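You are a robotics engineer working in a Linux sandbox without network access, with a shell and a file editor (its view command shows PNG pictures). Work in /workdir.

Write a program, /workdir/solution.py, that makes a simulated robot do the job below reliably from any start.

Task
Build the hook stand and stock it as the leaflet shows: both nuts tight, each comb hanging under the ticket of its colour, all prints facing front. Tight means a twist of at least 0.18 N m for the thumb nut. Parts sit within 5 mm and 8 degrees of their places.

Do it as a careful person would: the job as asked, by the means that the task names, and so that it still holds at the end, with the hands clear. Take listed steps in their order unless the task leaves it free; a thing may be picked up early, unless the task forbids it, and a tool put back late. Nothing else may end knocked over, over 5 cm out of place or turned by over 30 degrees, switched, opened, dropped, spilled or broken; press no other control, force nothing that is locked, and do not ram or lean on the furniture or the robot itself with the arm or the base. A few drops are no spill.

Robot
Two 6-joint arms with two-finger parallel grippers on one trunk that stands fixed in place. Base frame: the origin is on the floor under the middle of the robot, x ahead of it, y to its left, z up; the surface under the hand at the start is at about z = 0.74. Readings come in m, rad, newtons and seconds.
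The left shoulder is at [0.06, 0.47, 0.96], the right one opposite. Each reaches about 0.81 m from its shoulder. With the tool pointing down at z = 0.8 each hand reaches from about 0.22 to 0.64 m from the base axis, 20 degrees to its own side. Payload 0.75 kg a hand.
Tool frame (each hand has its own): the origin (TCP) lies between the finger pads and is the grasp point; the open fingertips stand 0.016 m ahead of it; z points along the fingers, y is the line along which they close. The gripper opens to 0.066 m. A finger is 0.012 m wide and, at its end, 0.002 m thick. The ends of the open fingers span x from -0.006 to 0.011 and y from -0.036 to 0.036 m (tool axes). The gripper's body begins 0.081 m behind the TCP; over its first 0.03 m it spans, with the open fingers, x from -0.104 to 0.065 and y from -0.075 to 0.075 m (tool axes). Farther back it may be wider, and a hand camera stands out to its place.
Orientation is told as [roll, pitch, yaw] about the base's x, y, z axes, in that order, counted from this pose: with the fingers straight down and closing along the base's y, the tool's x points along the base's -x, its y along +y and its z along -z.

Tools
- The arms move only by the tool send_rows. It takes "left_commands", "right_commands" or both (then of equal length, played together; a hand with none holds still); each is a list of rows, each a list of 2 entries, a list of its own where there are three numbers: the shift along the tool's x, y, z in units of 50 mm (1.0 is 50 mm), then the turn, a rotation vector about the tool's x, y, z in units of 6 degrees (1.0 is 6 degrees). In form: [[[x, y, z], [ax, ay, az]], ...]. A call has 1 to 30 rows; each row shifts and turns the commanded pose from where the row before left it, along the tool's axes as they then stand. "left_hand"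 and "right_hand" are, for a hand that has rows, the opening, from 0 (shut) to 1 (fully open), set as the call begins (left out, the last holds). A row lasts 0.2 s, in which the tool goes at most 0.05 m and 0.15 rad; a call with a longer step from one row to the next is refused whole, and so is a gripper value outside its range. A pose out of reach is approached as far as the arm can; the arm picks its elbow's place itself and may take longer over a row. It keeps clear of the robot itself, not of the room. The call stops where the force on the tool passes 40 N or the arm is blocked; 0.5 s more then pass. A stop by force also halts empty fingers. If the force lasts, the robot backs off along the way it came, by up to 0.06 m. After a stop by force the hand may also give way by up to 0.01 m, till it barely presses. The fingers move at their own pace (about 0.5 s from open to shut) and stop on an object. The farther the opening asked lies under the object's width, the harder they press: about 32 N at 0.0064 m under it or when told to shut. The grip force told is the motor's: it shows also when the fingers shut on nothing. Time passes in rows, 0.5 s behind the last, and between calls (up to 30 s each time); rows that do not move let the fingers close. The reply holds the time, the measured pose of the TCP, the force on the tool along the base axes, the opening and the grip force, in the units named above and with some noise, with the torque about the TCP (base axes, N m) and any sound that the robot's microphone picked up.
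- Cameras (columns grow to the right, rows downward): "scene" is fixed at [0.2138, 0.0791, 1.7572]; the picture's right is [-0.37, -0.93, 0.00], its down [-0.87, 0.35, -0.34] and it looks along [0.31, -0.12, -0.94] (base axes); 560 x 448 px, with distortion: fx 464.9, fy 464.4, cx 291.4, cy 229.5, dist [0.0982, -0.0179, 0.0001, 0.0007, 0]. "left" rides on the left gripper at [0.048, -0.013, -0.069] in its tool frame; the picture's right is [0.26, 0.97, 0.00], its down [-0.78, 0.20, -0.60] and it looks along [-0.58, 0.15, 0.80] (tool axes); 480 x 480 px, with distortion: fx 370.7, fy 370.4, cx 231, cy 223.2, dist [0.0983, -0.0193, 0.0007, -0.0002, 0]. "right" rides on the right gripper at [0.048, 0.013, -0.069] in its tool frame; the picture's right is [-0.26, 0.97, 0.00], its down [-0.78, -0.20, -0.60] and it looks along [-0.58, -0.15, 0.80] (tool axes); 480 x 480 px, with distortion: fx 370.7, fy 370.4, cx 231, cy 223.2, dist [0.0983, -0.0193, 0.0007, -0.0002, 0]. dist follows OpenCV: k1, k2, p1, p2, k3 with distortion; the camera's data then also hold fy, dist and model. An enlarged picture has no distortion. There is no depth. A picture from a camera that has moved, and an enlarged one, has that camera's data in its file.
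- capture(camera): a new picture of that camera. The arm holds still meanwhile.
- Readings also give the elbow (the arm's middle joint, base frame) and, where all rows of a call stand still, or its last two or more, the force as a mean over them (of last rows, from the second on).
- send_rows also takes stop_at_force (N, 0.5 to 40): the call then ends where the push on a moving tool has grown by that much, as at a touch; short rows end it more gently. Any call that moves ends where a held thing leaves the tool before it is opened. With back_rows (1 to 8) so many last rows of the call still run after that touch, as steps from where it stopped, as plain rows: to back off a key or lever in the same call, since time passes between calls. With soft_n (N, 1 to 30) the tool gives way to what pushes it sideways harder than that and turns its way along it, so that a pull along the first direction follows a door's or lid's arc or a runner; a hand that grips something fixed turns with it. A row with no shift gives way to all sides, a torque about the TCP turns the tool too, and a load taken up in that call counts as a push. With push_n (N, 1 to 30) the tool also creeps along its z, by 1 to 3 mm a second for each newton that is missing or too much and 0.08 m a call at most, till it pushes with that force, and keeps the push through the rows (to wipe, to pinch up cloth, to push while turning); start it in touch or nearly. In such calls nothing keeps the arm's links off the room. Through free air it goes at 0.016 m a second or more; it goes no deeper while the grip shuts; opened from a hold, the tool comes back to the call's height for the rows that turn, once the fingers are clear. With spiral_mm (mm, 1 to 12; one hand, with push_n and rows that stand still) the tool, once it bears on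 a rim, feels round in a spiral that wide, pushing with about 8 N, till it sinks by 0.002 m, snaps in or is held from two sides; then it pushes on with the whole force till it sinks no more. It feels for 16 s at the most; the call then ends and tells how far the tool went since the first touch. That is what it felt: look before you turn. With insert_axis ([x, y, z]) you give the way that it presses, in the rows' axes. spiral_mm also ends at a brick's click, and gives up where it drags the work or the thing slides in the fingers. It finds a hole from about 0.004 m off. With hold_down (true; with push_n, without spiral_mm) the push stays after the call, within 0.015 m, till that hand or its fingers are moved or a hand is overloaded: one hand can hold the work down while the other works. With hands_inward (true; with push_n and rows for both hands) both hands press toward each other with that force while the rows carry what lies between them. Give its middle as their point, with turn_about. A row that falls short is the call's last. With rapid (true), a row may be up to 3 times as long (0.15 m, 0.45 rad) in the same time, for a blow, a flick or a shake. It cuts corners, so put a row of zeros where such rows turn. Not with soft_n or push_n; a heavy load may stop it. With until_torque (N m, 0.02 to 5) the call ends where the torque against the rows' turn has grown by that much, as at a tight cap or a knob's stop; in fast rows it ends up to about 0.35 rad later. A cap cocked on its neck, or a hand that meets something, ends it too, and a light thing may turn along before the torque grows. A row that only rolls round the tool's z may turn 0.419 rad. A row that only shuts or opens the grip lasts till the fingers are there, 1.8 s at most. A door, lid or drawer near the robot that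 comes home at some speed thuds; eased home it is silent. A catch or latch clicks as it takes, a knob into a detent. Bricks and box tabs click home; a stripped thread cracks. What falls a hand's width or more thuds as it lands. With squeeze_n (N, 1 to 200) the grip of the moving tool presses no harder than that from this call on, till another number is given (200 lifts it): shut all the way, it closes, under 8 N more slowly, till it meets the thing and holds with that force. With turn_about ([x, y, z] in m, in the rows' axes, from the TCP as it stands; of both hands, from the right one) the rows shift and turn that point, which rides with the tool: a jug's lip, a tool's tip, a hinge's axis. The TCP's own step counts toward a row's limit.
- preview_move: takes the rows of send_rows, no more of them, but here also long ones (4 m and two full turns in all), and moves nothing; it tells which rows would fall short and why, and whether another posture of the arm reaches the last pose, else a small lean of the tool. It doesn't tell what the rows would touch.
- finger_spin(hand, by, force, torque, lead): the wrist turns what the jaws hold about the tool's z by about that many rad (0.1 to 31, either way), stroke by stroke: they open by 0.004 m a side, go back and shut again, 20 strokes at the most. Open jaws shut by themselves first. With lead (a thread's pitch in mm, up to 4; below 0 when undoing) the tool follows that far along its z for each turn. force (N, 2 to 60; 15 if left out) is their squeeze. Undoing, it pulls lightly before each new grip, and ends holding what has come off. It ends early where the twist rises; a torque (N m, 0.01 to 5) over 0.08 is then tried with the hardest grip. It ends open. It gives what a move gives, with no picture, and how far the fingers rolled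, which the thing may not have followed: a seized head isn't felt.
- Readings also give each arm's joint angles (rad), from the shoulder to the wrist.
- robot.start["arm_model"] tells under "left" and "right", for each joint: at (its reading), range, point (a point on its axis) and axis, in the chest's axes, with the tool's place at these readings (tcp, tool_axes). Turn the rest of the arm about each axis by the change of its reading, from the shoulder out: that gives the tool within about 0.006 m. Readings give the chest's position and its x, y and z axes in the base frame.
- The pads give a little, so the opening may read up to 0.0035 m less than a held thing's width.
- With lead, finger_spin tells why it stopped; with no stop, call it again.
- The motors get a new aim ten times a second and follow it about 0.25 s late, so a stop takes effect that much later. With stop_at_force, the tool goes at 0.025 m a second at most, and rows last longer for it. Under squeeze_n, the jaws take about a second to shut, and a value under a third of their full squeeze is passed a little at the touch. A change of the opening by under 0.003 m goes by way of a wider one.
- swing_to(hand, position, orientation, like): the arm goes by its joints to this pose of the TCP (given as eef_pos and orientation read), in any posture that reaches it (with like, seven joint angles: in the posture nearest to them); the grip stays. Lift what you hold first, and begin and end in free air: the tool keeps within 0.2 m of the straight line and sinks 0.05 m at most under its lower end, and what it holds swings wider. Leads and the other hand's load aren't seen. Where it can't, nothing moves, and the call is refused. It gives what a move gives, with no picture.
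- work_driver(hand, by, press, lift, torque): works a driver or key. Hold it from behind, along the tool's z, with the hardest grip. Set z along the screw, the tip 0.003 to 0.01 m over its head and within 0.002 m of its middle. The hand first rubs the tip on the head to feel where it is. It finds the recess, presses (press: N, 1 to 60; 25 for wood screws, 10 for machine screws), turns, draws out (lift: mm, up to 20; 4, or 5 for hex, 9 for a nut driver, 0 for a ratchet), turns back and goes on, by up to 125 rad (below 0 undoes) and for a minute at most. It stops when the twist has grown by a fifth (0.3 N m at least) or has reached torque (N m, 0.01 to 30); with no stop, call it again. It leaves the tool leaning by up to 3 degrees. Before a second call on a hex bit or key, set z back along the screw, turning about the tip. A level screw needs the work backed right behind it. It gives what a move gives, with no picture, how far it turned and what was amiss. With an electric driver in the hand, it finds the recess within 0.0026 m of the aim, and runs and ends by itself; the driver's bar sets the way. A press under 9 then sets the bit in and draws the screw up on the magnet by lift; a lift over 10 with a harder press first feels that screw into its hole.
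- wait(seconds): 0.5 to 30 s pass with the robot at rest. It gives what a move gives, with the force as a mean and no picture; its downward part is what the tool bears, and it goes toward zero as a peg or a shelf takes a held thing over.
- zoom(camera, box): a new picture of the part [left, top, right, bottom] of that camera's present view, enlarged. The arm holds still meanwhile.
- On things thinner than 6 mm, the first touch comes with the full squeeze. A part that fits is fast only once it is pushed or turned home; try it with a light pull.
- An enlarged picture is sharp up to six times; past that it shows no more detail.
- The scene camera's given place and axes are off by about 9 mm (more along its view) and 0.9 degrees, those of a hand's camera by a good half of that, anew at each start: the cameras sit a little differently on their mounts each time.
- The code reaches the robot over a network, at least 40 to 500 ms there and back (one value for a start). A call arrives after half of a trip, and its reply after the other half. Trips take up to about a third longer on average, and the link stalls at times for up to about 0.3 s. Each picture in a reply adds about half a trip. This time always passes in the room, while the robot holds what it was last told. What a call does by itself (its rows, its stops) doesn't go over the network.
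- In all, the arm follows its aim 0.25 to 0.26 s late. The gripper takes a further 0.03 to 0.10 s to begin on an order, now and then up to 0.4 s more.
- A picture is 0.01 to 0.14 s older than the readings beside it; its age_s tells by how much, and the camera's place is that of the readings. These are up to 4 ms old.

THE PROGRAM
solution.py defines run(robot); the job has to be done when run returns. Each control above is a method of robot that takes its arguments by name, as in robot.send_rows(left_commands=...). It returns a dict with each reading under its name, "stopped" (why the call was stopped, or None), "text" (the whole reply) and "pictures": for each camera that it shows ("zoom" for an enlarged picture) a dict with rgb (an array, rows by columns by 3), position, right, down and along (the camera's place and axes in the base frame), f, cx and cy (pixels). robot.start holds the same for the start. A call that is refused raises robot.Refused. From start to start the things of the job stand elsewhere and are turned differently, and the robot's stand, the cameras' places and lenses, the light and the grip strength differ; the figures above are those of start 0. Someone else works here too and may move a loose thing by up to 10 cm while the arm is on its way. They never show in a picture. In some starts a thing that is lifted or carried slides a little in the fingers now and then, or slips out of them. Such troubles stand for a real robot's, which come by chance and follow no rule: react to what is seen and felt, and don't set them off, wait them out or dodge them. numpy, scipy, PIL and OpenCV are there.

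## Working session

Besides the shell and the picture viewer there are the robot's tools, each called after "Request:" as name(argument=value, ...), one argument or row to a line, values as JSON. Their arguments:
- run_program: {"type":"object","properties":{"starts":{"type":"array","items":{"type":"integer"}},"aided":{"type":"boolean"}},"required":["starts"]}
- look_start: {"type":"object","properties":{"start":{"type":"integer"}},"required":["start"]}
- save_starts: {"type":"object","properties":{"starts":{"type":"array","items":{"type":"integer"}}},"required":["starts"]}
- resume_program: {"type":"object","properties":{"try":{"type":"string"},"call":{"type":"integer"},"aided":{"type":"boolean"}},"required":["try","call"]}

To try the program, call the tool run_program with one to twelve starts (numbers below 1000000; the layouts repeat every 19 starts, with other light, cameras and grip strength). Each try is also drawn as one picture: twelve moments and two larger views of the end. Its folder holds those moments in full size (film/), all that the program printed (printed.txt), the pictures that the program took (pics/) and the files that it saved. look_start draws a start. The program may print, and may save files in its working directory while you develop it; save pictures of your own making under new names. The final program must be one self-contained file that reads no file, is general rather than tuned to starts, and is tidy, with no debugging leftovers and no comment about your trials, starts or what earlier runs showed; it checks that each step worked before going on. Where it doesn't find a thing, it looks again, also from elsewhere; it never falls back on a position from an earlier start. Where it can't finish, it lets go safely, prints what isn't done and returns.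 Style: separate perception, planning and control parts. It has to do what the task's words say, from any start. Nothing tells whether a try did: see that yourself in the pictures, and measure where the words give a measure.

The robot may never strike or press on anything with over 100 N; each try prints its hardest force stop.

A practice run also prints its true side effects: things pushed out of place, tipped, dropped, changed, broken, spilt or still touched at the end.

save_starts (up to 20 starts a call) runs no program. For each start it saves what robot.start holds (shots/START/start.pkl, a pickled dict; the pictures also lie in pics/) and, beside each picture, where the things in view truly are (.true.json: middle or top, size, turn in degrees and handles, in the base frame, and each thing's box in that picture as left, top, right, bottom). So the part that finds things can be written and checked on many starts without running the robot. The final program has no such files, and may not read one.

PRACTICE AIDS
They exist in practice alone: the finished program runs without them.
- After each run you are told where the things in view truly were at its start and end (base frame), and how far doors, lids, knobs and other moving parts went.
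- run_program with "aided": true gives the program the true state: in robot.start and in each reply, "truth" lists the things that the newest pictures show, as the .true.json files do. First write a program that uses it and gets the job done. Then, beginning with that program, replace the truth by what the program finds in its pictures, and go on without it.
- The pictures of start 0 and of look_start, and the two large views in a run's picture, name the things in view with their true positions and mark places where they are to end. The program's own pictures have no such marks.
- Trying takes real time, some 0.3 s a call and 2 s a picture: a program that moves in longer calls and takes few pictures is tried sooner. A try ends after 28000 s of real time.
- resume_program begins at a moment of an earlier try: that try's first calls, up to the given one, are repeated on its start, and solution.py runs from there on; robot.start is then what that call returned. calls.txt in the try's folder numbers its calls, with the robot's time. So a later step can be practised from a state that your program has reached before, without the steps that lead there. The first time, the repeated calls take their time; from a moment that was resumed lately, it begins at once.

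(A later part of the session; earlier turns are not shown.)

```bash
cd /workdir; cat src/b_parts.py
```

```text
# ======================================================================================
# The kit and the grippers, in millimetres. A part's x points to the stand's back, z up.
# ======================================================================================

TABLE_HEIGHT = 0.74
ROOM_GREY = np.array([150.0, 148.0, 138.0])
BLUE, STEEL, WHITE, CHROME = (62, 108, 160), (200, 203, 200), (195, 198, 194), (155, 155, 150)
HOLDER, MAT, WOOD, BOARD = (78, 80, 80), (100, 106, 108), (205, 190, 150), (250, 228, 180)
YELLOW, RED, BLACK, PAPER = (235, 205, 40), (160, 40, 36), (46, 46, 43), (235, 232, 220)
COLOURS = {"green": (25, 125, 65), "pink": (215, 105, 150), "orange": (225, 120, 45), "purple": (115, 65, 170)}
PALETTE = (BLUE, YELLOW, RED, *COLOURS.values())

PLATE_TOP, SOCKET_TOP, GROOVE_TOP, SLOT_TOP = 14.0, 44.0, 31.6, 23.9
POST_X, POST_Y, SLOT_X = 42.8, 150.0, -61.2
POST_LENGTH, STUD_TOP, BAR_HEIGHT, NUT_HEIGHT, PITCH = 135.0, 166.0, 20.0, 16.3, 1.0
SEATS = dict(zip(COLOURS, (102.0, 34.0, -34.0, -102.0)))
RIBS = (-120, -84, -52, -16, 16, 52, 84, 120)
HOOK_FLOOR, HOOK_TOP, HOOK_LEG = 2.0, 13.1, 26.9
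WIRE_Z, WIRE_BEND, WIRE_TIP = -18.8, -70.0, (-83.5, 0.0, -14.3)
CARD_HEIGHT, HOLE_LOW, HOLE_TOP = 110.0, 81.0, 92.0
COMB_X = -50.0
SIGN_LEAN = 17 * DEG  # keeps the gripper's body off the combs while the sign goes in
MAT_TOP, RAIL_X, RAIL_TOP = 6.0, -0.3, 46.1

# Places in the kit's frame, which lies on the table between the two mats.
TABLE_FRONT, TABLE_END, MAT_X, MATS_Y = -165, -500, (-110, 214.2), ((200.3, 405), (-414.7, -210.4))
UPRIGHT_HOLDERS = ((185, 245), (185, 305))
TICKET_HOLDERS = ((-5, 240), (75, 240), (-5, 310), (75, 310))
COMB_HOLDERS = ((179.8, -335), (99.8, -255), (179.8, -255), (99.8, -335))
HOOK_HOLDERS = (-233, -285, -337, -389)
PANEL_HOLDER, SIGN_HOLDER = (50, 380), (-85, 275)


def base_shape():
    plate = Solid([(x * (72.5 - cut), y * (170 - cut), z) for x in (-1, 1) for y in (-1, 1)
                   for cut, z in ((0.6, 2.5), (0, 3.1), (0, PLATE_TOP - 1.2), (1.2, PLATE_TOP))], BLUE)
    solids = [plate, box(span(58), span(155), (0, 2.5), BLACK, edges=False)]
    for y in (POST_Y, -POST_Y):
        solids += pocket((POST_X, y), (10.45, 10.45), 3.8, (PLATE_TOP, SOCKET_TOP), (1.3, 2.4), BLUE)
    solids += pocket((POST_X, 0), (2.05, 135.7), 3.8, (PLATE_TOP, GROOVE_TOP), (1.2, 2.4), BLUE, ends=False)
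    return Shape(solids + pocket((SLOT_X, 0), (2.4, 60.5), 3.9, (PLATE_TOP, SLOT_TOP), (1.4, 2.2), BLUE))


def bar_shape():
    ribs = [prism([(y - 1.5, 20), (y + 1.5, 20), (y + 1.5, 21.2), (y + 0.4, 23), (y - 0.4, 23), (y - 1.5, 21.2)],
                  0, span(9), STEEL) for y in RIBS]
    holes = [(circle(4.4, (0, y, BAR_HEIGHT))[::-1], UP, (30, 45, 60)) for y in (POST_Y, -POST_Y)]
    return Shape([box(span(9.9), span(164), (0, BAR_HEIGHT), BLUE)] + ribs, holes)


def nut_shape():
    angles = (np.arange(8) + 0.5) * np.pi / 4
    grip = prism(np.column_stack([np.cos(angles), np.sin(angles)]) * 14.1, 2, (4.3, NUT_HEIGHT), RED, smooth=np.pi)
    return Shape([grip, rod((0, 0, 0), (0, 0, 4.3), 9, RED)],
                 [(circle(3.2, (0, 0, NUT_HEIGHT), 8)[::-1], UP, (50, 25, 22))])


def hook_shape():
    legs = [prism([(side * 13.4, 0), (side * 10.4, 0), (side * 10.4, 3 - drop), (side * 12.4, -drop),
                   (side * 13.4, -drop)], 1, span(14), WHITE) for side, drop in ((-1, HOOK_LEG), (1, 12))]
    bend = WIRE_BEND, 0, WIRE_Z
    wire = [rod((-13.4, 0, WIRE_Z), bend, 1.9, CHROME), rod(bend, WIRE_TIP, 1.9, CHROME)]
    return Shape([box(span(13.4), span(14), (0, HOOK_FLOOR), WHITE)] + legs + wire
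                 + pocket((0, 0), (1.9, 10.4), 3.4, (HOOK_FLOOR, HOOK_TOP), (1.25, 2.15), WHITE))


def comb_shape(colour):
    card, knee = span(1.15), HOLE_TOP - 3
    solids = [box(card, span(26), (0, HOLE_LOW), colour), box(card, span(26), (HOLE_TOP, CARD_HEIGHT), colour),
              box((-5, -1.15), span(15), (12, 71), colour, edges=False)]
    for side in (-1, 1):
        solids.append(box(card, (side * 5.5, side * 26), (HOLE_LOW, knee), colour))
        solids.append(prism([(side * 26, knee), (side * 5.5, knee), (side * 2.5, HOLE_TOP), (side * 26, HOLE_TOP)],
                            0, card, colour))
    return Shape(solids)


def ticket_shape(colour):
    return Shape([box(span(1.4), span(23), (13.7, 41), colour), box(span(1.4), span(10), (0, 13.7), colour)])


def holder(middle, half, wall, top):
    return pocket(middle, half, wall, (MAT_TOP, top), (0.01, 0.01), HOLDER)


def left_mat_shape():
    solids = [box(MAT_X, MATS_Y[0], (0, MAT_TOP), MAT)]
    for middle in UPRIGHT_HOLDERS:
        solids += holder(middle, (11.2, 11.2), 2.8, 26)
    for middle in TICKET_HOLDERS:
        solids += holder(middle, (2.2, 11.2), 2.7, 16.1)
    return Shape(solids + holder(SIGN_HOLDER, (2.4, 61), 2.9, 15.8) + holder(PANEL_HOLDER, (132.2, 1.9), 2.8, 32))


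def right_mat_shape():
    solids = [box(MAT_X, MATS_Y[1], (0, MAT_TOP), MAT),
              box(span(9.5, RAIL_X), (-406.6, -215.3), (MAT_TOP, RAIL_TOP - 0.6), HOLDER)]
    for middle in COMB_HOLDERS:
        solids += holder(middle, (1.8, 27.2), 2.7, 21.2)
    return Shape(solids)


def finger_shape(side):
    """One finger in the tool's axes, with its tip's inner face at y = 0."""
    blade = Solid([(x, side * y, 16) for x in (-1.3, 8.7) for y in (-0.1, 1.3)]
                  + [(x, side * y, -28) for x in (-17.2, 17.4) for y in (4.4, 21.1)], BLACK)
    neck = Solid([(x, side * y, -28) for x in (-17.2, 17.4) for y in (4.4, 21.1)]
                 + [(x, side * y, -40) for x in (-22.5, 27) for y in (5.5, 26)], BLACK, edges=False)
    return Shape([blade, neck, box((-26, 27), (side * 5.5, side * 26), (-70, -40), BLACK, edges=False)])


def hand_shape(side):
    plain = {"colour": BLACK, "edges": False}
    return Shape([box((-21, 20), span(76), (-102, -68), **plain), box((-30, 30), span(42), (-102, -68), **plain),
                  box((-36, 22), span(22), (-135, -80), **plain), box((-108, -36), span(23), (-138, -86), **plain),
                  box(span(33), span(33), (-215, -135), **plain), box((41, 66), span(13, -side * 16), (-94, -69), **plain)])


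SHAPES = {
    "base": base_shape(), "bar": bar_shape(), "nut": nut_shape(), "hook": hook_shape(),
    "upright": Shape([box(span(9.95), span(9.95), (0, POST_LENGTH), STEEL),
                      rod((0, 0, POST_LENGTH), (0, 0, STUD_TOP - 1), 2.9, STEEL)]),
    "panel": Shape([box(span(1.5), span(131), (0, 132), BOARD)]),
    "sign": Shape([box(span(2), span(60), (0, 35.8), YELLOW)]),
    **{f"{name} comb": comb_shape(colour) for name, colour in COLOURS.items()},
    **{f"{name} ticket": ticket_shape(colour) for name, colour in COLOURS.items()},
    "left mat": left_mat_shape(), "right mat": right_mat_shape(),
    "left hand": hand_shape(1), "right hand": hand_shape(-1),
    "first finger": finger_shape(1), "second finger": finger_shape(-1),
    "upper arm": Shape([box((-85, 30), span(35), (-30, 335), BLACK, edges=False)]),
    "forearm": Shape([box(span(30), span(38), (-30, 330), BLACK, edges=False)]),
    "table": Shape([box((TABLE_FRONT, 470), (TABLE_END, 1200), (-30, 0), WOOD, edges=False)]),
    "keep out": Shape([prism([(250, 0), (480, 0), (480, 290), (415, 290)], 1, (-360, 340), PAPER),
                       box((470, 520), span(900), (0, 900), PAPER), box((-200, 470), (535, 900), (0, 110), PAPER),
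                       box((-200, 470), (-900, -560), (0, 110), PAPER)]),
    "head room": Shape([box(span(72), span(72), (80, 200), BLACK)]),
    "platform": Shape([box((-300, 180), span(600), (600, 835), BLACK)]),
}

X, Y = np.eye(3)[:2]
PINCH = np.array([3.2, 0.0, 11.0]) * MM

# Where the fingertips can pinch a part: the point, the line along which they close, the width there, and a cost.
Site = namedtuple("Site", "point axis width cost")
# What the job needs to know of a kind of part: its sites, the points that go in first, how many turns about z
# leave it as it is, and how much it minds being held off its balance.
Kind = namedtuple("Kind", "sites tips turns weight")
KINDS = {
    "base": Kind([Site((POST_X, y, 22), X, 11.7, 0.0) for y in (-115, -60, 0, 60, 115)]
                 + [Site((POST_X, y, 24.5), about_y(lean * DEG) @ X, 15, 1.5) for y in (-115, -60, 60, 115)
                    for lean in (-20, 20)]
                 + [Site((SLOT_X, y, 21), X, 12.6, 0.2) for y in (-45, 0, 45)]
                 + [Site((POST_X, y, z), axis, 28.5, cost) for y in (POST_Y, -POST_Y)
                    for z, axis, cost in ((32, X, 0.0), (40.5, Y, 0.8))],
                 [(0, 170, 0), (0, -170, 0)], 1, 0.0),
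    "upright": Kind([Site((0, 0, z), axis, 20, cost) for z, cost in ((122, 0.0), (100, 0.1)) for axis in (X, Y)],
                    [(0, 0, 0)], 4, 1.0),
    "panel": Kind([Site((0, y, 118), X, 3, 0.0) for y in (-50, -25, 0, 25, 50)], [(0, 131, 0), (0, -131, 0)], 1, 1.0),
    "bar": Kind([Site((0, y, 12), X, 19.8, 0.0) for y in (-34, 0, 34)], [(0, POST_Y, 0), (0, -POST_Y, 0)], 2, 1.5),
    "nut": Kind([Site((0, 0, 11.5), X, 27.5, 0.0)], [(0, 0, 0)], 8, 0.0),
    "hook": Kind([Site((0, 0, -2), X, 26.8, 0.0), Site((0, 0, 9.5), Y, 27.6, 0.1)]
                 + [Site((0, y, -4), X, 26.8, 0.2) for y in (8, -8)], [(0, 14, -12), (0, -14, -12)], 1, 0.1),
    "comb": Kind([Site((0, y, 101), X, 2.3, 0.0) for y in (-15, 15)] + [Site((0, 0, 101), Y, 52, 0.6)],
                 [(0, 0, 86.5)], 1, 0.1),
    "ticket": Kind([Site((0, 0, 31), X, 2.8, 0.0), Site((0, 0, 32), Y, 46, 0.5)], [(0, 10, 0), (0, -10, 0)], 1, 0.0),
    "sign": Kind([Site((0, y, 30), X, 4, abs(y) / 60) for y in range(-44, 45, 8)], [(0, 60, 0), (0, -60, 0)], 1, 0.2),
}
FLAT = ("panel", "comb", "ticket", "sign")


class Part(Frame):
    """A part of the kit. Its place is None while it is held or lost; it is seated once it was seen to sit well."""
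    seated = tight = False

    def __init__(self, name):
        super().__init__(name, np.eye(4), None, SHAPES[name])
        self.colour, _, self.kind = name.rpartition(" ")
        self.tips = np.array(KINDS[self.kind].tips) * MM
        self.turns = [at(yaw=360 * k / KINDS[self.kind].turns) for k in range(KINDS[self.kind].turns)]
        self.place = None
        self.lies = []
        for T in sorted(self.shape.resting_poses(), key=tilt_of):
            if all((T @ turn)[2, :3] @ known[2, :3] < 0.99 for known in self.lies for turn in self.turns):
                self.lies.append(T)


class Missing(Trouble):
    def __init__(self, part):
        super().__init__(f"the {part.name} is not where it should be")
        self.part = part


class Moved(Trouble):
    """A part was found a little way off, so the move has to be planned anew."""


class Place:
    """Where a part can sit. Its way leads from the seat into free air, in the parent's axes.

    The part is caught as long as it is less than depth along that way; play is its room there, against a slot's.
    Where the hand cannot bring a part all the way, rest is the place that it slips into when it is let go.
    """
    rest = None

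    def __init__(self, parent, seat, depth=0.0, way=None, colour="", play=1.0, rest=None):
        self.parent, self.seat, self.depth, self.colour, self.play = parent, seat, depth * MM, colour, play
        self.rest = rest
        self.way = np.array([(0, 0, 0), *(way or [(0, 0, depth + 20)])]) * MM
        self.marks = np.append(0, np.cumsum(np.linalg.norm(np.diff(self.way, axis=0), axis=1)))
        self.length = self.marks[-1]

    def offset(self, distance):
        """The shift from the seat at this distance along the way, in the base's axes."""
        shift = np.array([np.interp(distance, self.marks, axis) for axis in self.way.T])
        return self.parent.world[:3, :3] @ (shift + min(distance, 0) * unit(self.way[1]))

    def pose(self, distance=0.0):
        return shifted(self.parent.world @ self.seat, self.offset(distance))

    def turned(self, seat):
        """The same place for a part that sits in it like this."""
        place = copy.copy(self)
        place.seat = seat
        return place

    def progress(self, part):
        """How far along the way the part's tips are."""
        tip, distances = part.tips.mean(0), np.arange(-0.01, self.length, 0.25 * MM)
        shift = self.parent.world[:3, :3].T @ (apply(part.world, tip) - apply(self.pose(), tip))
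        way = np.column_stack([np.interp(distances, self.marks, axis) for axis in self.way.T])
        way += np.minimum(distances, 0)[:, None] * unit(self.way[1])
        return distances[np.linalg.norm(way - shift, axis=1).argmin()]

    def misfit(self, part):
        """Distance and angle between a part and the seat, in the best of its equal turns."""
        seats = [self.pose() @ turn for turn in part.turns]
        turn, seat = min(((gap_between(seat, part.world)[1], seat) for seat in seats), key=lambda entry: entry[0])
        points = np.vstack([part.tips, part.shape.middle])
        return np.linalg.norm(apply(seat, points) - apply(part.world, points), axis=1).max(), turn

    def holds(self, part, slack=1.0):
        """Whether a part sits here as it should."""
        shift, turn = self.misfit(part)
        rise = abs(part.world[2, 3] - self.pose()[2, 3])
        fast = part.tight if part.kind == "nut" else turn < 5.5 * DEG * slack
        return bool(fast and shift < (3.2 if part.kind == "comb" else 4.2) * MM * slack and rise < 2.5 * MM * slack)


class World:
    """The table with the kit on it, as far as it is known."""
    NAMES = ["base", "upright", "upright", "panel", "bar", "nut", "nut", "hook", "hook", "hook", "hook",
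             *(f"{colour} {kind}" for kind in ("comb", "ticket") for colour in COLOURS), "sign"]
    STEPS = ["base", "upright", "panel", "bar", "nut", "hook", "comb", "ticket", "sign"]

    def __init__(self):
        self.table = Frame("table", pose(UP * TABLE_HEIGHT), None, SHAPES["table"])
        self.mats = [Frame(name, np.eye(4), self.table, SHAPES[name]) for name in ("left mat", "right mat")]
        self.bounds = [Frame("keep out", np.eye(4), self.table, SHAPES["keep out"]),
                       Frame("platform", np.eye(4), None, SHAPES["platform"])]
        self.parts = [Part(name) for name in self.NAMES]
        self.base = self.parts[0]

    def of_kind(self, kind):
        return [part for part in self.parts if part.kind == kind]

    def known(self):
        return [part for part in self.parts if all(link.parent for link in part.chain() if link in self.parts)]

    def things(self):
        """All that has a known place and can be seen."""
        return [self.table] + self.mats + self.known()

    def load(self, carrier):
        return [part for part in self.parts if part.parent is carrier]

    def ground(self, point):
        """The height of the table, mat or base plate under a point."""
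        x, y, _ = apply(inv(self.table.world), point) / MM
        height = MAT_TOP * any(MAT_X[0] < x < MAT_X[1] and low < y < high for low, high in MATS_Y)
        if self.base.parent and (np.abs(apply(inv(self.base.world), point)) < self.base.shape.high)[:2].all():
            height = PLATE_TOP
        return TABLE_HEIGHT + height * MM

    def put(self, part, place, T=None):
        """Notes a part's place. On the stand, its axes are those of its equal turns that face the front."""
        part.parent, part.place, part.seated = place.parent, place, False
        part.world = place.pose() if T is None else T
        if place.parent is not self.table:
            part.local = min((part.local @ turn for turn in part.turns), key=lambda local: abs(yaw_of(local)))

    def spot(self, T):
        """The place of a part that lies loose in this pose."""
        return Place(self.table, inv(self.table.world) @ T)

    def lay(self, part, T):
        self.put(part, self.spot(T))

    @staticmethod
    def settle(part):
        """A part that is seen within a hair of its seat's height rests on that seat."""
        if part.place and part.place.depth:
            rise = part.local[2, 3] - part.place.seat[2, 3]
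            part.local = shifted(part.local, -UP * rise * (abs(rise) < 2 * MM))

    def lose(self, part):
        """Notes that a part's place is unknown; only the base keeps its load."""
        for other in self.load(part) if part is not self.base else ():
            self.lose(other)
        part.parent = part.place = None
        part.seated = part.tight = False

    def holders(self, kind):
        """The places in which parts of this kind come."""
        seats, depth = {
            "upright": ([at(*spot, MAT_TOP) for spot in UPRIGHT_HOLDERS], 20),
            "panel": ([at(*PANEL_HOLDER, MAT_TOP, 90)], 26),
            "hook": ([at(RAIL_X, y, RAIL_TOP) for y in HOOK_HOLDERS], 27),
            "comb": ([at(*spot, MAT_TOP) @ pose(rotation=about_y(-1.5 * DEG)) for spot in COMB_HOLDERS], 15.2),
            "ticket": ([at(*spot, MAT_TOP) for spot in TICKET_HOLDERS], 10.1),
            "sign": ([at(*SIGN_HOLDER, MAT_TOP)], 9.8),
        }.get(kind, ([], 0))
        return [Place(self.table, seat, depth) for seat in seats]

    def targets(self, kind):
        """The places of this kind on the stand, from left to right; None where what carries them is missing."""
        base = self.base
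        if kind == "sign":
            slot = Place(base, at(SLOT_X, 0, PLATE_TOP), SLOT_TOP - PLATE_TOP)
            leaning = at(SLOT_X + 0.2, 0, PLATE_TOP + 4) @ pose(rotation=about_y(-SIGN_LEAN))
            return [Place(base, leaning, 6.4, [(0, 0, 12), (-12, 0, 34)], rest=slot)]
        if kind in ("upright", "panel", "bar"):
            return {
                "upright": [Place(base, at(POST_X, y, PLATE_TOP), SOCKET_TOP - PLATE_TOP) for y in (POST_Y, -POST_Y)],
                "panel": [Place(base, at(POST_X, 0, PLATE_TOP), GROOVE_TOP - PLATE_TOP, [(0, 0, 38), (-36, 0, 42)])],
                "bar": [Place(base, at(POST_X, 0, PLATE_TOP + POST_LENGTH), STUD_TOP - POST_LENGTH)],
            }[kind]
        carrier = {"nut": "upright", "hook": "bar", "comb": "hook", "ticket": "hook"}[kind]
        carriers = [place and self.sitting(place, carrier) for place in self.targets(carrier)]
        if kind == "nut":
            seat, depth = at(0, 0, POST_LENGTH + BAR_HEIGHT), STUD_TOP - POST_LENGTH - BAR_HEIGHT
            return [upright and Place(upright, seat, depth) for upright in carriers]
        if kind == "hook":
            way = [(0, 0, 16), (-2, 0, 24), (-2, 0, 45)]
            return [carriers[0] and Place(carriers[0], at(0, y, BAR_HEIGHT), 12, way) for y in SEATS.values()]
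        if kind == "ticket":
            return [hook and Place(hook, at(0, 0, HOOK_FLOOR), HOOK_TOP - HOOK_FLOOR, colour=colour)
                    for hook, colour in zip(carriers, COLOURS)]
        seat, tip, rise = at(COMB_X, 0, WIRE_Z + 1.9 - HOLE_TOP), WIRE_TIP[0] - COMB_X, WIRE_TIP[2] - WIRE_Z
        way = [(0, 0, 3.4), (WIRE_BEND - COMB_X, 0, 3.4), (tip, 0, 3.4 + rise), (tip - 22, 0, 3.4 + rise)]
        return [hook and Place(hook, seat, 6.5 - tip, way, colour, 2.2) for hook, colour in zip(carriers, COLOURS)]

    def finished(self, base_pose):
        """A world like this one in which the stand is complete."""
        world = World()
        world.table.local = self.table.local
        world.lay(world.base, base_pose)
        for kind in self.STEPS[1:]:
            for part, place in zip(world.of_kind(kind), world.targets(kind)):
                world.put(part, place)
        return world

    def sitting(self, place, kind):
        """The part of this kind that was put into a place, if any."""
        for part in self.of_kind(kind):
            if part.place and part.place.depth and part.parent is place.parent:
                if gap_between(part.place.seat, place.seat)[0] < 10 * MM:
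                    return part
        return None

    def home(self, place, kind):
        """The part that fills a place as it should, if any."""
        part = self.sitting(place, kind)
        return part if part and part.seated and part.colour == place.colour else None

    def vacancies(self, kind):
        """The holders and places on the stand in which no part of this kind sits."""
        places = self.holders(kind) + (self.targets(kind) if self.base.parent and kind != "base" else [])
        return [place for place in places if place and not self.sitting(place, kind)]
```

```bash
cd /workdir; cat src/c_vision.py
```

```text
# ======================================================================================
# Perception: fitting the shapes' edges to pictures
# ======================================================================================

def camera_pose(picture):
    return trued(pose(picture["position"], np.column_stack([picture["right"], picture["down"], picture["along"]])))


class View:
    """One picture, with the frame of the camera that took it (x right, y down, z along)."""

    def __init__(self, picture, camera):
        self.camera = camera
        self.image = cv2.GaussianBlur(picture["rgb"].astype(np.float32), (0, 0), 0.8)
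        self.focal = np.array([picture["f"], picture.get("fy", picture["f"])])
        self.centre = np.array([picture["cx"], picture["cy"]])
        self.radial = np.asarray(picture.get("dist", np.zeros(5)))[:2]
        self.size = np.array(self.image.shape[1::-1])
        self.field = self.flats(np.array([[6.0, 6.0], self.size - 7.0]))

    def stretch(self, flat):
        r2 = np.minimum((flat ** 2).sum(-1, keepdims=True), 3.0)
        return 1 + self.radial[0] * r2 + self.radial[1] * r2 ** 2

    def pixels(self, flat):
        return flat * self.stretch(flat) * self.focal + self.centre

    def flats(self, pixels):
        flat = bent = (np.asarray(pixels, float) - self.centre) / self.focal
        for _ in range(4):
            flat = bent / self.stretch(flat)
        return flat

    def project(self, points):
        seen = apply(inv(self.camera.world), points)
        return self.pixels(seen[..., :2] / np.maximum(seen[..., 2:], 1e-3))

    def on_level(self, pixels, height):
        """Where the rays through these pixels meet a level plane."""
        T, flat = self.camera.world, self.flats(pixels)
        rays = flat @ T[:3, :2].T + T[:3, 2]
        return T[:3, 3] + rays * (height - T[2, 3]) / rays[..., 2:]

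    def inside(self, pixels, margin=0.0):
        return ((pixels >= margin) & (pixels <= self.size - 1 - margin)).all(-1)

    def shows(self, points, margin=0.0):
        return (apply(inv(self.camera.world), points)[..., 2] > 0.02) & self.inside(self.project(points), margin)

    def sample(self, pixels):
        grid = np.ascontiguousarray(pixels, np.float32)
        return cv2.remap(self.image, grid, None, cv2.INTER_LINEAR, borderMode=cv2.BORDER_REPLICATE)


class Caster:
    """Tells, for rays of one camera, how far they get and which colour they should meet."""

    def __init__(self, camera_pose, things):
        to_camera = inv(camera_pose)
        planes, colours, hulls = [], [], []
        for thing in things:
            T, shape = to_camera @ thing.world, thing.shape
            normals = shape.planes[..., :3] @ T[:3, :3].T
            planes.append(np.concatenate([normals, (shape.planes[..., 3] - normals @ T[:3, 3])[..., None]], -1))
            colours.append(shape.colours)
            hulls.append(apply(T, shape.hulls))
        self.planes = np.concatenate(planes).astype(np.float32)
        rise = self.planes[..., :3] @ to_camera[:3, 2]
        self.colours = np.concatenate(colours) * (0.58 + 0.42 * np.clip(rise, -0.4, 1))[..., None]
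        hulls = np.concatenate(hulls)
        flat = hulls[..., :2] / np.maximum(hulls[..., 2:], 1e-4)
        self.low, self.high = flat.min(1), flat.max(1)
        self.low[(hulls[..., 2] < 1e-3).any(1)], self.high[(hulls[..., 2] < 1e-3).any(1)] = -9, 9
        self.low[(hulls[..., 2] < 1e-3).all(1)] = 99

    def cast(self, flat):
        depth, colour = np.full(len(flat), 9.0), np.tile(ROOM_GREY, (len(flat), 1))
        if not len(flat):
            return depth, colour
        near = np.nonzero((self.low < flat.max(0)).all(1) & (self.high > flat.min(0)).all(1))[0]
        low, high, x, y = self.low[near], self.high[near], flat[:, :1], flat[:, 1:]
        ray, solid = np.nonzero((x > low[:, 0]) & (x < high[:, 0]) & (y > low[:, 1]) & (y < high[:, 1]))
        solid = near[solid]
        planes, aim = self.planes[solid], flat[ray].astype(np.float32)
        slope = planes[..., 0] * aim[:, :1] + planes[..., 1] * aim[:, 1:] + planes[..., 2]
        slope[slope == 0] = 1e-9
        reach = -planes[..., 3] / slope
        entries = np.where(slope < 0, reach, -np.inf)
        face, entry = entries.argmax(1), entries.max(1)
        hit = np.nonzero((entry < np.where(slope > 0, reach, np.inf).min(1)) & (entry > 2 * MM))[0]
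        hit = hit[np.argsort(-entry[hit])]
        depth[ray[hit]], colour[ray[hit]] = entry[hit], self.colours[solid[hit], face[hit]]
        return depth, colour


class Edges:
    """Points along the edges of one thing that should show in one view, and what the picture has near them."""
    CANDIDATES = 4

    def __init__(self, view, thing, caster, spacing, limit):
        self.view, self.thing = view, thing
        shape, T = thing.shape, inv(view.camera.world) @ thing.world
        edge, fraction = self.spread(view, shape, T, spacing)
        start, end = shape.corners[shape.ends[edge, 0]], shape.corners[shape.ends[edge, 1]]
        points = start + (end - start) * fraction[:, None]
        seen = apply(T, points)
        ahead = seen + unit(end - start) @ T[:3, :3].T * 1e-4
        flat = seen[:, :2] / seen[:, 2:]
        along = unit(view.pixels(ahead[:, :2] / ahead[:, 2:]) - view.pixels(flat))
        across = along[:, ::-1] * [1, -1]
        step = across * 1.3 / view.focal
        depth, colour = caster.cast(np.vstack([flat - step, flat + step, flat - step / 20, flat + step / 20]))
        depth, colour = depth.reshape(4, -1), colour.reshape(4, -1, 3)
        painted = shape.paint[edge].any(1)
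        colour[0, painted] = shape.paint[edge[painted]]
        contrast = (colour[1] - colour[0]) / (colour[1] + colour[0] + 30).mean(1, keepdims=True)
        strength = np.linalg.norm(contrast, axis=1)
        sharp = painted | (np.abs(colour[3] - colour[2]).max(1) > 3)
        clear = (depth[2:].max(0) > seen[:, 2] - 0.4 * MM) & (depth[:2].min(0) > seen[:, 2] - 8 * MM)
        keep = np.nonzero(clear & sharp & (strength > 0.07))[0]
        if len(keep) > limit:
            keep = keep[np.linspace(0, len(keep) - 1, limit).astype(int)]
        self.edge, self.fraction, self.points = edge[keep], fraction[keep], points[keep]
        self.pixels, self.across, self.along = view.pixels(flat[keep]), across[keep], along[keep]
        self.contrast, self.strength = unit(contrast[keep]), strength[keep]
        self.scale = view.focal[0] / seen[keep, 2]
        repeats = np.minimum(np.bincount(self.edge, minlength=1)[self.edge], 12)
        self.variance = 0.5 ** 2 + repeats * (0.07 * MM * self.scale) ** 2
        self.reach = self.response = self.offsets = self.weights = None

    @staticmethod
    def spread(view, shape, T, spacing):
        """Even steps in the picture along the edges that face the camera."""
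        ends = apply(T, shape.corners)[shape.ends]
        facing = np.einsum("efk,ek->ef", shape.normals @ T[:3, :3].T, ends[:, 0]) < 0
        edge = np.nonzero(np.where(shape.outline_only, facing[:, 0] != facing[:, 1], facing.any(1)))[0]
        start, run = ends[edge, 0], ends[edge, 1] - ends[edge, 0]
        (left, top), (right, bottom) = view.field
        walls = np.array([[1, 0, -left], [-1, 0, right], [0, 1, -top], [0, -1, bottom], [0, 0, 1]])
        offset, slope = start @ walls.T - [0, 0, 0, 0, 0.02], run @ walls.T + 1e-12
        first = np.maximum(np.where(slope > 0, -offset / slope, 0).max(1), 0)
        last = np.minimum(np.where(slope < 0, -offset / slope, 1).min(1), 1)
        shown = last > first
        edge, start, run, first, last = edge[shown], start[shown], run[shown], first[shown], last[shown]
        a, b = start + run * first[:, None], start + run * last[:, None]
        length = np.linalg.norm(a[:, :2] / a[:, 2:] - b[:, :2] / b[:, 2:], axis=1) * view.focal[0]
        count = np.where(length > 2.5, np.maximum(length // spacing, 1), 0).astype(int)
        which = np.repeat(np.arange(len(edge)), count)
        share = (np.arange(len(which)) - np.repeat(np.cumsum(count) - count, count) + 0.5) / count[which]
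        share = share * a[which, 2] / (share * a[which, 2] + (1 - share) * b[which, 2])
        return edge[which], first[which] + share * (last - first)[which]

    def __len__(self):
        return len(self.points)

    def scan(self, reach):
        """How much the picture looks like the expected edge, at each pixel across it (0 to 1)."""
        self.reach = reach = int(np.ceil(reach)) + 1
        steps = np.arange(-reach - 1, reach + 2.0)
        line = self.pixels[:, None] + steps[:, None] * self.across[:, None]
        profile = sum(self.view.sample(line + k * self.along[:, None]) for k in (-1.5, 0, 1.5)) / 3
        change = profile[:, 2:] - profile[:, :-2]
        match = np.einsum("nsk,nk->ns", change, self.contrast)
        agreement = np.maximum(match, 0) / (np.linalg.norm(change, axis=2) + 1e-3)
        rise = np.maximum(match, 0) * self.view.inside(line[:, 1:-1], 1)
        level = (profile[:, 2:] + profile[:, :-2]).mean(2) + 30
        relative = rise * agreement / level / np.minimum(0.05 + 0.25 * self.strength, 0.16)[:, None]
        self.response = relative ** 2 / (relative ** 2 + 0.6)
        before, middle, after = rise[:, :-2], rise[:, 1:-1], rise[:, 2:]
        peaks = np.where((middle > before) & (middle >= after), self.response[:, 1:-1], 0)
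        best = np.argsort(-peaks, axis=1)[:, :self.CANDIDATES]
        before, middle, after = (np.take_along_axis(side, best, 1) for side in (before, middle, after))
        self.weights = np.take_along_axis(peaks, best, 1)
        self.offsets = best + 1 - reach + np.clip((after - before) / (4 * middle - 2 * (before + after) + 1e-6), -1, 1)

    def moved(self):
        """How far across its edge each point lies now from where the picture was scanned."""
        return ((self.view.project(apply(self.thing.world, self.points)) - self.pixels) * self.across).sum(1)

    def gradient(self, frame, pivot):
        """Pixels across the edges for each unit of a twist of this frame, in the axes of its pivot."""
        sign = (frame in self.thing.chain()) - (frame in self.view.camera.chain())
        if not sign:
            return None
        T, points = self.view.camera.world, apply(self.thing.world, self.points)
        seen = (points - T[:3, 3]) @ T[:3, :3]
        flat = seen[:, :2] / seen[:, 2:]
        pull = np.column_stack([self.across, -(self.across * flat).sum(1)]) @ T[:3, :3].T
        pull *= sign * self.view.focal[0] * self.view.stretch(flat) / seen[:, 2:]
        axes = frame.world @ pivot
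        return np.hstack([pull @ axes[:3, :3], cross(points - axes[:3, 3], pull) @ axes[:3, :3]])

    def matches(self, moved, tolerance):
        """For each point: the pixels to its likeliest edge in the picture, and the trust in that."""
        errors = self.offsets - moved[:, None]
        trust = self.weights / (1 + (errors / np.reshape(tolerance, (-1, 1))) ** 2) ** 2
        best = trust.argmax(1)[:, None]
        return np.take_along_axis(errors, best, 1)[:, 0], np.take_along_axis(trust, best, 1)[:, 0]


Doubt = namedtuple("Doubt", "sizes pivot")


def doubt(shift_mm, turn_deg, pivot=np.eye(4)):
    """Standard deviations of a frame's place, along and about the axes of a pivot that is fixed in it."""
    return Doubt(np.concatenate([np.broadcast_to(shift_mm, 3) * MM, np.broadcast_to(turn_deg, 3) * DEG]), pivot)


class Fit:
    """Moves the free frames, each within its doubt, till the edges of the things lie on those in the views.

    Edges whose place in a view hangs on one of the pending frames are left out.
    """

    def __init__(self, views, subjects, scenery, free, pending=(), limit=250):
        self.views, self.subjects, self.scenery, self.limit = views, subjects, scenery, limit
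        self.frames, self.pending = list(free), set(pending)
        self.doubts = np.concatenate([unsure.sizes for unsure in free.values()])
        self.pivots = [unsure.pivot for unsure in free.values()]
        self.priors = self.state()
        self.edges, self.normal, self.seen = [], np.eye(len(self.doubts)), {}

    def state(self):
        return [frame.local.copy() for frame in self.frames]

    def restore(self, state):
        for frame, local in zip(self.frames, state):
            frame.local = local.copy()

    def sample(self):
        self.edges = []
        for view in self.views:
            things = [thing for thing in self.subjects if self.matters(view, thing)]
            if things:
                caster = Caster(view.camera.world, [thing for thing in self.scenery if self.in_sight(view, thing)])
                self.edges += [Edges(view, thing, caster, 6, self.limit) for thing in things]
        self.edges = [edges for edges in self.edges if len(edges) >= 3]
        return bool(self.edges)

    def matters(self, view, thing):
        between = set(thing.chain()) ^ set(view.camera.chain())
        return not between & self.pending and not between.isdisjoint(self.frames) and self.in_sight(view, thing)

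    @staticmethod
    def in_sight(view, thing):
        corners = apply(inv(view.camera.world) @ thing.world, thing.shape.bounds)
        low, high = view.field
        flat, depth = corners[:, :2], corners[:, 2:]
        return (depth > 0).any() and (flat > low * depth).any(0).all() and (flat < high * depth).any(0).all()

    def jacobian(self, edges):
        """Pixels across the edges for each standard deviation of each free frame."""
        result = np.zeros((len(edges), len(self.doubts)))
        for i, (frame, pivot) in enumerate(zip(self.frames, self.pivots)):
            gradient = edges.gradient(frame, pivot)
            if gradient is not None:
                result[:, 6 * i:6 * i + 6] = gradient
        return result * self.doubts

    def step(self, change):
        for frame, pivot, twist in zip(self.frames, self.pivots, (change * self.doubts).reshape(-1, 6)):
            frame.local = trued(frame.local @ pivot @ pose(twist[:3], rot(twist[3:])) @ inv(pivot))

    def drift(self):
        moves = [inv(prior @ pivot) @ frame.local @ pivot
                 for prior, frame, pivot in zip(self.priors, self.frames, self.pivots)]
        return np.concatenate([twist_between(np.eye(4), move) for move in moves]) / self.doubts

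    def search(self, keep):
        """The best few changes from a coarse search, two principal directions at a time."""
        jacobian = np.vstack([self.jacobian(edges) for edges in self.edges])
        power, axes = np.linalg.eigh(jacobian.T @ jacobian / len(jacobian))
        sizes, axes = np.sqrt(np.maximum(power[::-1], 1e-12)), axes[:, ::-1]
        reach = int(min(3.0 * np.percentile(np.linalg.norm(jacobian, axis=1), 85) + 4, 200))
        for edges in self.edges:
            edges.scan(reach)
        thin = slice(None, None, 1 + len(jacobian) // 350)
        response = np.vstack([edges.response for edges in self.edges])[thin].astype(np.float32)
        effect = (jacobian @ axes)[thin].astype(np.float32)
        rows = np.arange(len(response)) * (response.shape[1] + 2)
        beam = np.zeros((1, len(sizes)))
        for first in range(0, 6, 2):
            if sizes[first] < 1.0:
                break
            slack = max(1.2, 0.6 * np.linalg.norm(sizes[first + 2:]), sizes[first] / 12)
            table = cv2.dilate(response, np.ones((1, 2 * int(slack) + 1), np.uint8))
            table = cv2.GaussianBlur(table, (0, 1), slack / 2)
            table = np.pad(table - 0.6 * table.mean(1, keepdims=True), ((0, 0), (1, 1)))
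            counts = [int(min(3 * sizes[k] / slack, 30)) for k in (first, first + 1)]
            grid = np.array(list(itertools.product(*(np.linspace(-3, 3, 2 * n + 1) * (n > 0) for n in counts))))
            trials = np.repeat(beam, len(grid), 0)
            trials[:, first:first + 2] = np.tile(grid, (len(beam), 1))
            columns = trials[:, :first + 2].astype(np.float32) @ effect[:, :first + 2].T + reach + 2.5
            scores = table.ravel()[rows + np.clip(columns, 0, table.shape[1] - 1).astype(np.int32)].mean(1)
            scores -= 0.004 * (trials ** 2).sum(1)
            beam = []
            while len(beam) < keep + 2 and scores.max() > -9:
                beam.append(trials[scores.argmax()])
                scores[np.linalg.norm((trials - beam[-1]) * sizes, axis=1) < 2 * slack] = -99
            beam = np.array(beam)
        return beam[:keep] @ axes.T

    def refine(self, tolerances):
        """Gauss-Newton steps with ever stricter matches; gives the share of edge points that were found."""
        if not self.sample():
            return 0.0
        for edges in self.edges:
            edges.scan(2 * tolerances[0] + 2)
        jacobians = [self.jacobian(edges) for edges in self.edges]
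        for tolerance in tolerances:
            self.normal, pull = np.eye(len(self.doubts)), -self.drift()
            for edges, jacobian in zip(self.edges, jacobians):
                errors, trust = edges.matches(edges.moved(), np.hypot(tolerance, 0.2 * MM * edges.scale))
                weighted = jacobian.T * trust / (edges.variance + (tolerance / 3) ** 2)
                self.normal += weighted @ jacobian
                pull += weighted @ errors
            self.step(np.linalg.solve(self.normal, pull))
        return self.support()

    def solve(self, tries=3):
        if not self.sample():
            return self
        start, results = self.state(), []
        for change in self.search(tries) if tries else [0.0]:
            self.restore(start)
            self.step(change)
            support = self.refine((5, 4, 3, 2, 1.5))
            results.append((support - 0.003 * (self.drift() ** 2).sum(), self.state()))
            if support > 0.75:
                break
        self.restore(max(results, key=lambda result: result[0])[1])
        self.refine((2.5, 1.5, 1.2, 1.0))
        return self

    def chosen(self, thing, view):
        return [edges for edges in self.edges if thing in (None, edges.thing) and view in (None, edges.view)]

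    def support(self, thing=None, view=None):
        """Share of the edge points (of one thing, in one view) that lie on a fitting edge in the pictures."""
        trust = [edges.matches(edges.moved(), np.hypot(2.5, 0.5 * MM * edges.scale))[1]
                 for edges in self.chosen(thing, view)]
        return float(np.minimum(np.concatenate(trust) * 1.4, 1).mean()) if trust else 0.0

    def count(self, thing=None, view=None):
        return sum(map(len, self.chosen(thing, view)))

    def foresee(self):
        """What these views would tell if their edges showed as they should."""
        self.sample()
        information = np.zeros_like(self.normal)
        for edges in self.edges:
            jacobian = self.jacobian(edges)
            information += (jacobian.T * np.minimum(edges.strength, 0.6) / (edges.variance + 1)) @ jacobian
        return information

    def spread(self, thing, other, point):
        """Standard deviations of the place of a point of one thing against another (base axes)."""
        effect = np.zeros((6, len(self.doubts)))
        for i, (frame, pivot) in enumerate(zip(self.frames, self.pivots)):
            T = frame.world @ pivot
            block = np.kron(np.eye(2), T[:3, :3])
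            block[:3, 3:] = cross(T[:3, :3].T, apply(thing.world, point) - T[:3, 3]).T
            effect[:, 6 * i:6 * i + 6] = block * ((frame in thing.chain()) - (frame in other.chain()))
        effect *= self.doubts
        return np.sqrt(np.diag(effect @ np.linalg.solve(self.normal, effect.T)))


def fit_in_turn(views, subjects, scenery, free, order):
    """Finds some of the free frames one after the other, and then fits them all together."""
    together = Fit(views, subjects, scenery, free)
    for i, frame in enumerate(order):
        Fit(views, subjects, scenery, {frame: free[frame]}, order[i + 1:]).solve()
    together.refine((3, 2, 1.5, 1.2, 1.0))
    return together


# ======================================================================================
# Perception: finding a thing by its colour and outline
# ======================================================================================

def tones(rgb):
    """Colours as a complex number whose angle is the hue and whose size is the depth of the colour."""
    red, green, blue = np.moveaxis(np.log(np.asarray(rgb, np.float32) + 12), -1, 0)
    return (red - green) / 2 ** 0.5 + 1j * (red + green - 2 * blue) / 6 ** 0.5


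def colour_gain(view, scenery):
    """What the picture's channels must be multiplied by to show the known things in their own colours."""
    grid = np.stack(np.meshgrid(*(np.linspace(3, size - 4, 30) for size in view.size)), -1)
    _, expected = Caster(view.camera.world, scenery).cast(view.flats(grid.reshape(-1, 2)))
    known = (expected.mean(1) > 70) & (expected != ROOM_GREY).any(1)
    seen = view.sample(grid).reshape(-1, 3)[known] + 1
    return np.median(expected[known] / seen, 0) if known.sum() > 20 else np.ones(3)


def likeness(rgb, colour):
    """From -1 to 1: whether each pixel has this colour rather than another of the kit or the table."""
    seen, own, light = tones(rgb), tones(colour), np.mean(rgb, -1)
    if abs(own) < 0.1:
        return np.clip(np.minimum((0.13 - np.abs(seen)) / 0.04, (light - 140) / 20), -1, 1)
    rival = np.min([np.abs(np.angle(seen / tones(paint))) for paint in PALETTE if paint != colour], 0)
    least = min(0.5 if abs(np.angle(own / tones(WOOD))) < 0.9 else 0.1, 0.6 * abs(own))
    tests = (rival - np.abs(np.angle(seen / own))) / 0.1, (np.abs(seen) - least) / 0.05, (light - 25) / 10
    return np.clip(np.min(tests, 0), -1, 1)


def silhouette(view, placed, corner=(0, 0), size=None, scale=1.0):
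    """A mask of where these (shape, pose) pairs lie in a window of the view."""
    mask = np.zeros(tuple(view.size if size is None else size)[::-1], np.uint8)
    to_camera = inv(view.camera.world)
    for shape, T in placed:
        hulls = apply(to_camera @ T, shape.hulls)
        for hull in hulls[(hulls[..., 2] > 0.02).all(1)]:
            outline = (view.pixels(hull[:, :2] / hull[:, 2:]) * scale - corner).clip(-4000, 4000)
            cv2.fillConvexPoly(mask, cv2.convexHull(np.int32(outline * 16)), 1, shift=4)
    return mask


def template(view, shape, T, corner, half, scale):
    """Where a shape should show its colour in a window of the view; white shows only on the faces that are lit."""
    mask = np.float32(silhouette(view, [(shape, T)], corner, (2 * half, 2 * half), scale))
    if abs(tones(shape.colour)) < 0.1:
        flat = view.flats((np.column_stack([columns, rows]) + corner) / scale)
        depth, colour = Caster(view.camera.world, [Frame("", T, None, shape)]).cast(flat)
        mask[rows, columns] = (depth < 8) & (colour.mean(1) > 0.8 * np.mean(shape.colour))
    return mask


def blobs(view, evidence, shape):
    """The pixels in the middle of the largest patches of evidence that could be this shape."""
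    gap = 1 + 2 * int(0.04 * shape.radius * view.focal[0] / (view.camera.world[2, 3] - TABLE_HEIGHT))
    patches = cv2.morphologyEx(np.uint8(cv2.blur(evidence, (3, 3)) > 0.3), cv2.MORPH_CLOSE, np.ones((gap, gap)))
    _, _, boxes, middles = cv2.connectedComponentsWithStats(patches)
    depths = apply(inv(view.camera.world), view.on_level(middles, TABLE_HEIGHT + 10 * MM))[:, 2]
    shares = boxes[:, 2:4].max(1) * depths / view.focal[0] / shape.radius
    return [middles[k] for k in 1 + np.argsort(-boxes[1:, 4])[:4] if shares[k] > 0.25]


def sightings(view, evidence, shape, lies, ground, count=4):
    """The likeliest poses of a shape that lies on the ground in one of these ways, with their scores."""
    found = []
    for blob in blobs(view, evidence, shape):
        spot = view.on_level(blob, TABLE_HEIGHT + 10 * MM)
        pixels = shape.radius * view.focal[0] / apply(inv(view.camera.world), spot)[2]
        scale = min(1.0, 50 / pixels)
        half, middle = int(pixels * scale * 1.5) + 6, np.round(blob * scale).astype(int)
        small = cv2.resize(evidence, None, fx=scale, fy=scale, interpolation=cv2.INTER_AREA)
        window = np.pad(small, 2 * half + 2)[middle[1] + 2:, middle[0] + 2:][:4 * half, :4 * half] + 0.15
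        for lie, yaw in itertools.product(lies, range(0, 360, 4 if shape.radius > 0.1 else 12)):
            T = pose((*spot[:2], ground(spot)), about_z(yaw * DEG)) @ lie
            mask = template(view, shape, T, middle - half, half, scale)
            _, score, _, best = cv2.minMaxLoc(cv2.matchTemplate(window, mask, cv2.TM_CCORR))
            there = view.on_level(blob + (np.array(best) - half) / scale, spot[2])
            if score > 0.15 * mask.sum() > 0:
                found.append((score ** 2 / mask.sum() / scale ** 2, shifted(T, there - spot)))
    chosen = []
    for _, T in sorted(found, key=lambda entry: -entry[0]):
        gaps = [gap_between(T, other) for other in chosen]
        if len(chosen) < count and all(shift > 0.02 or turn > 0.3 for shift, turn in gaps):
            chosen.append(T)
    return chosen
```

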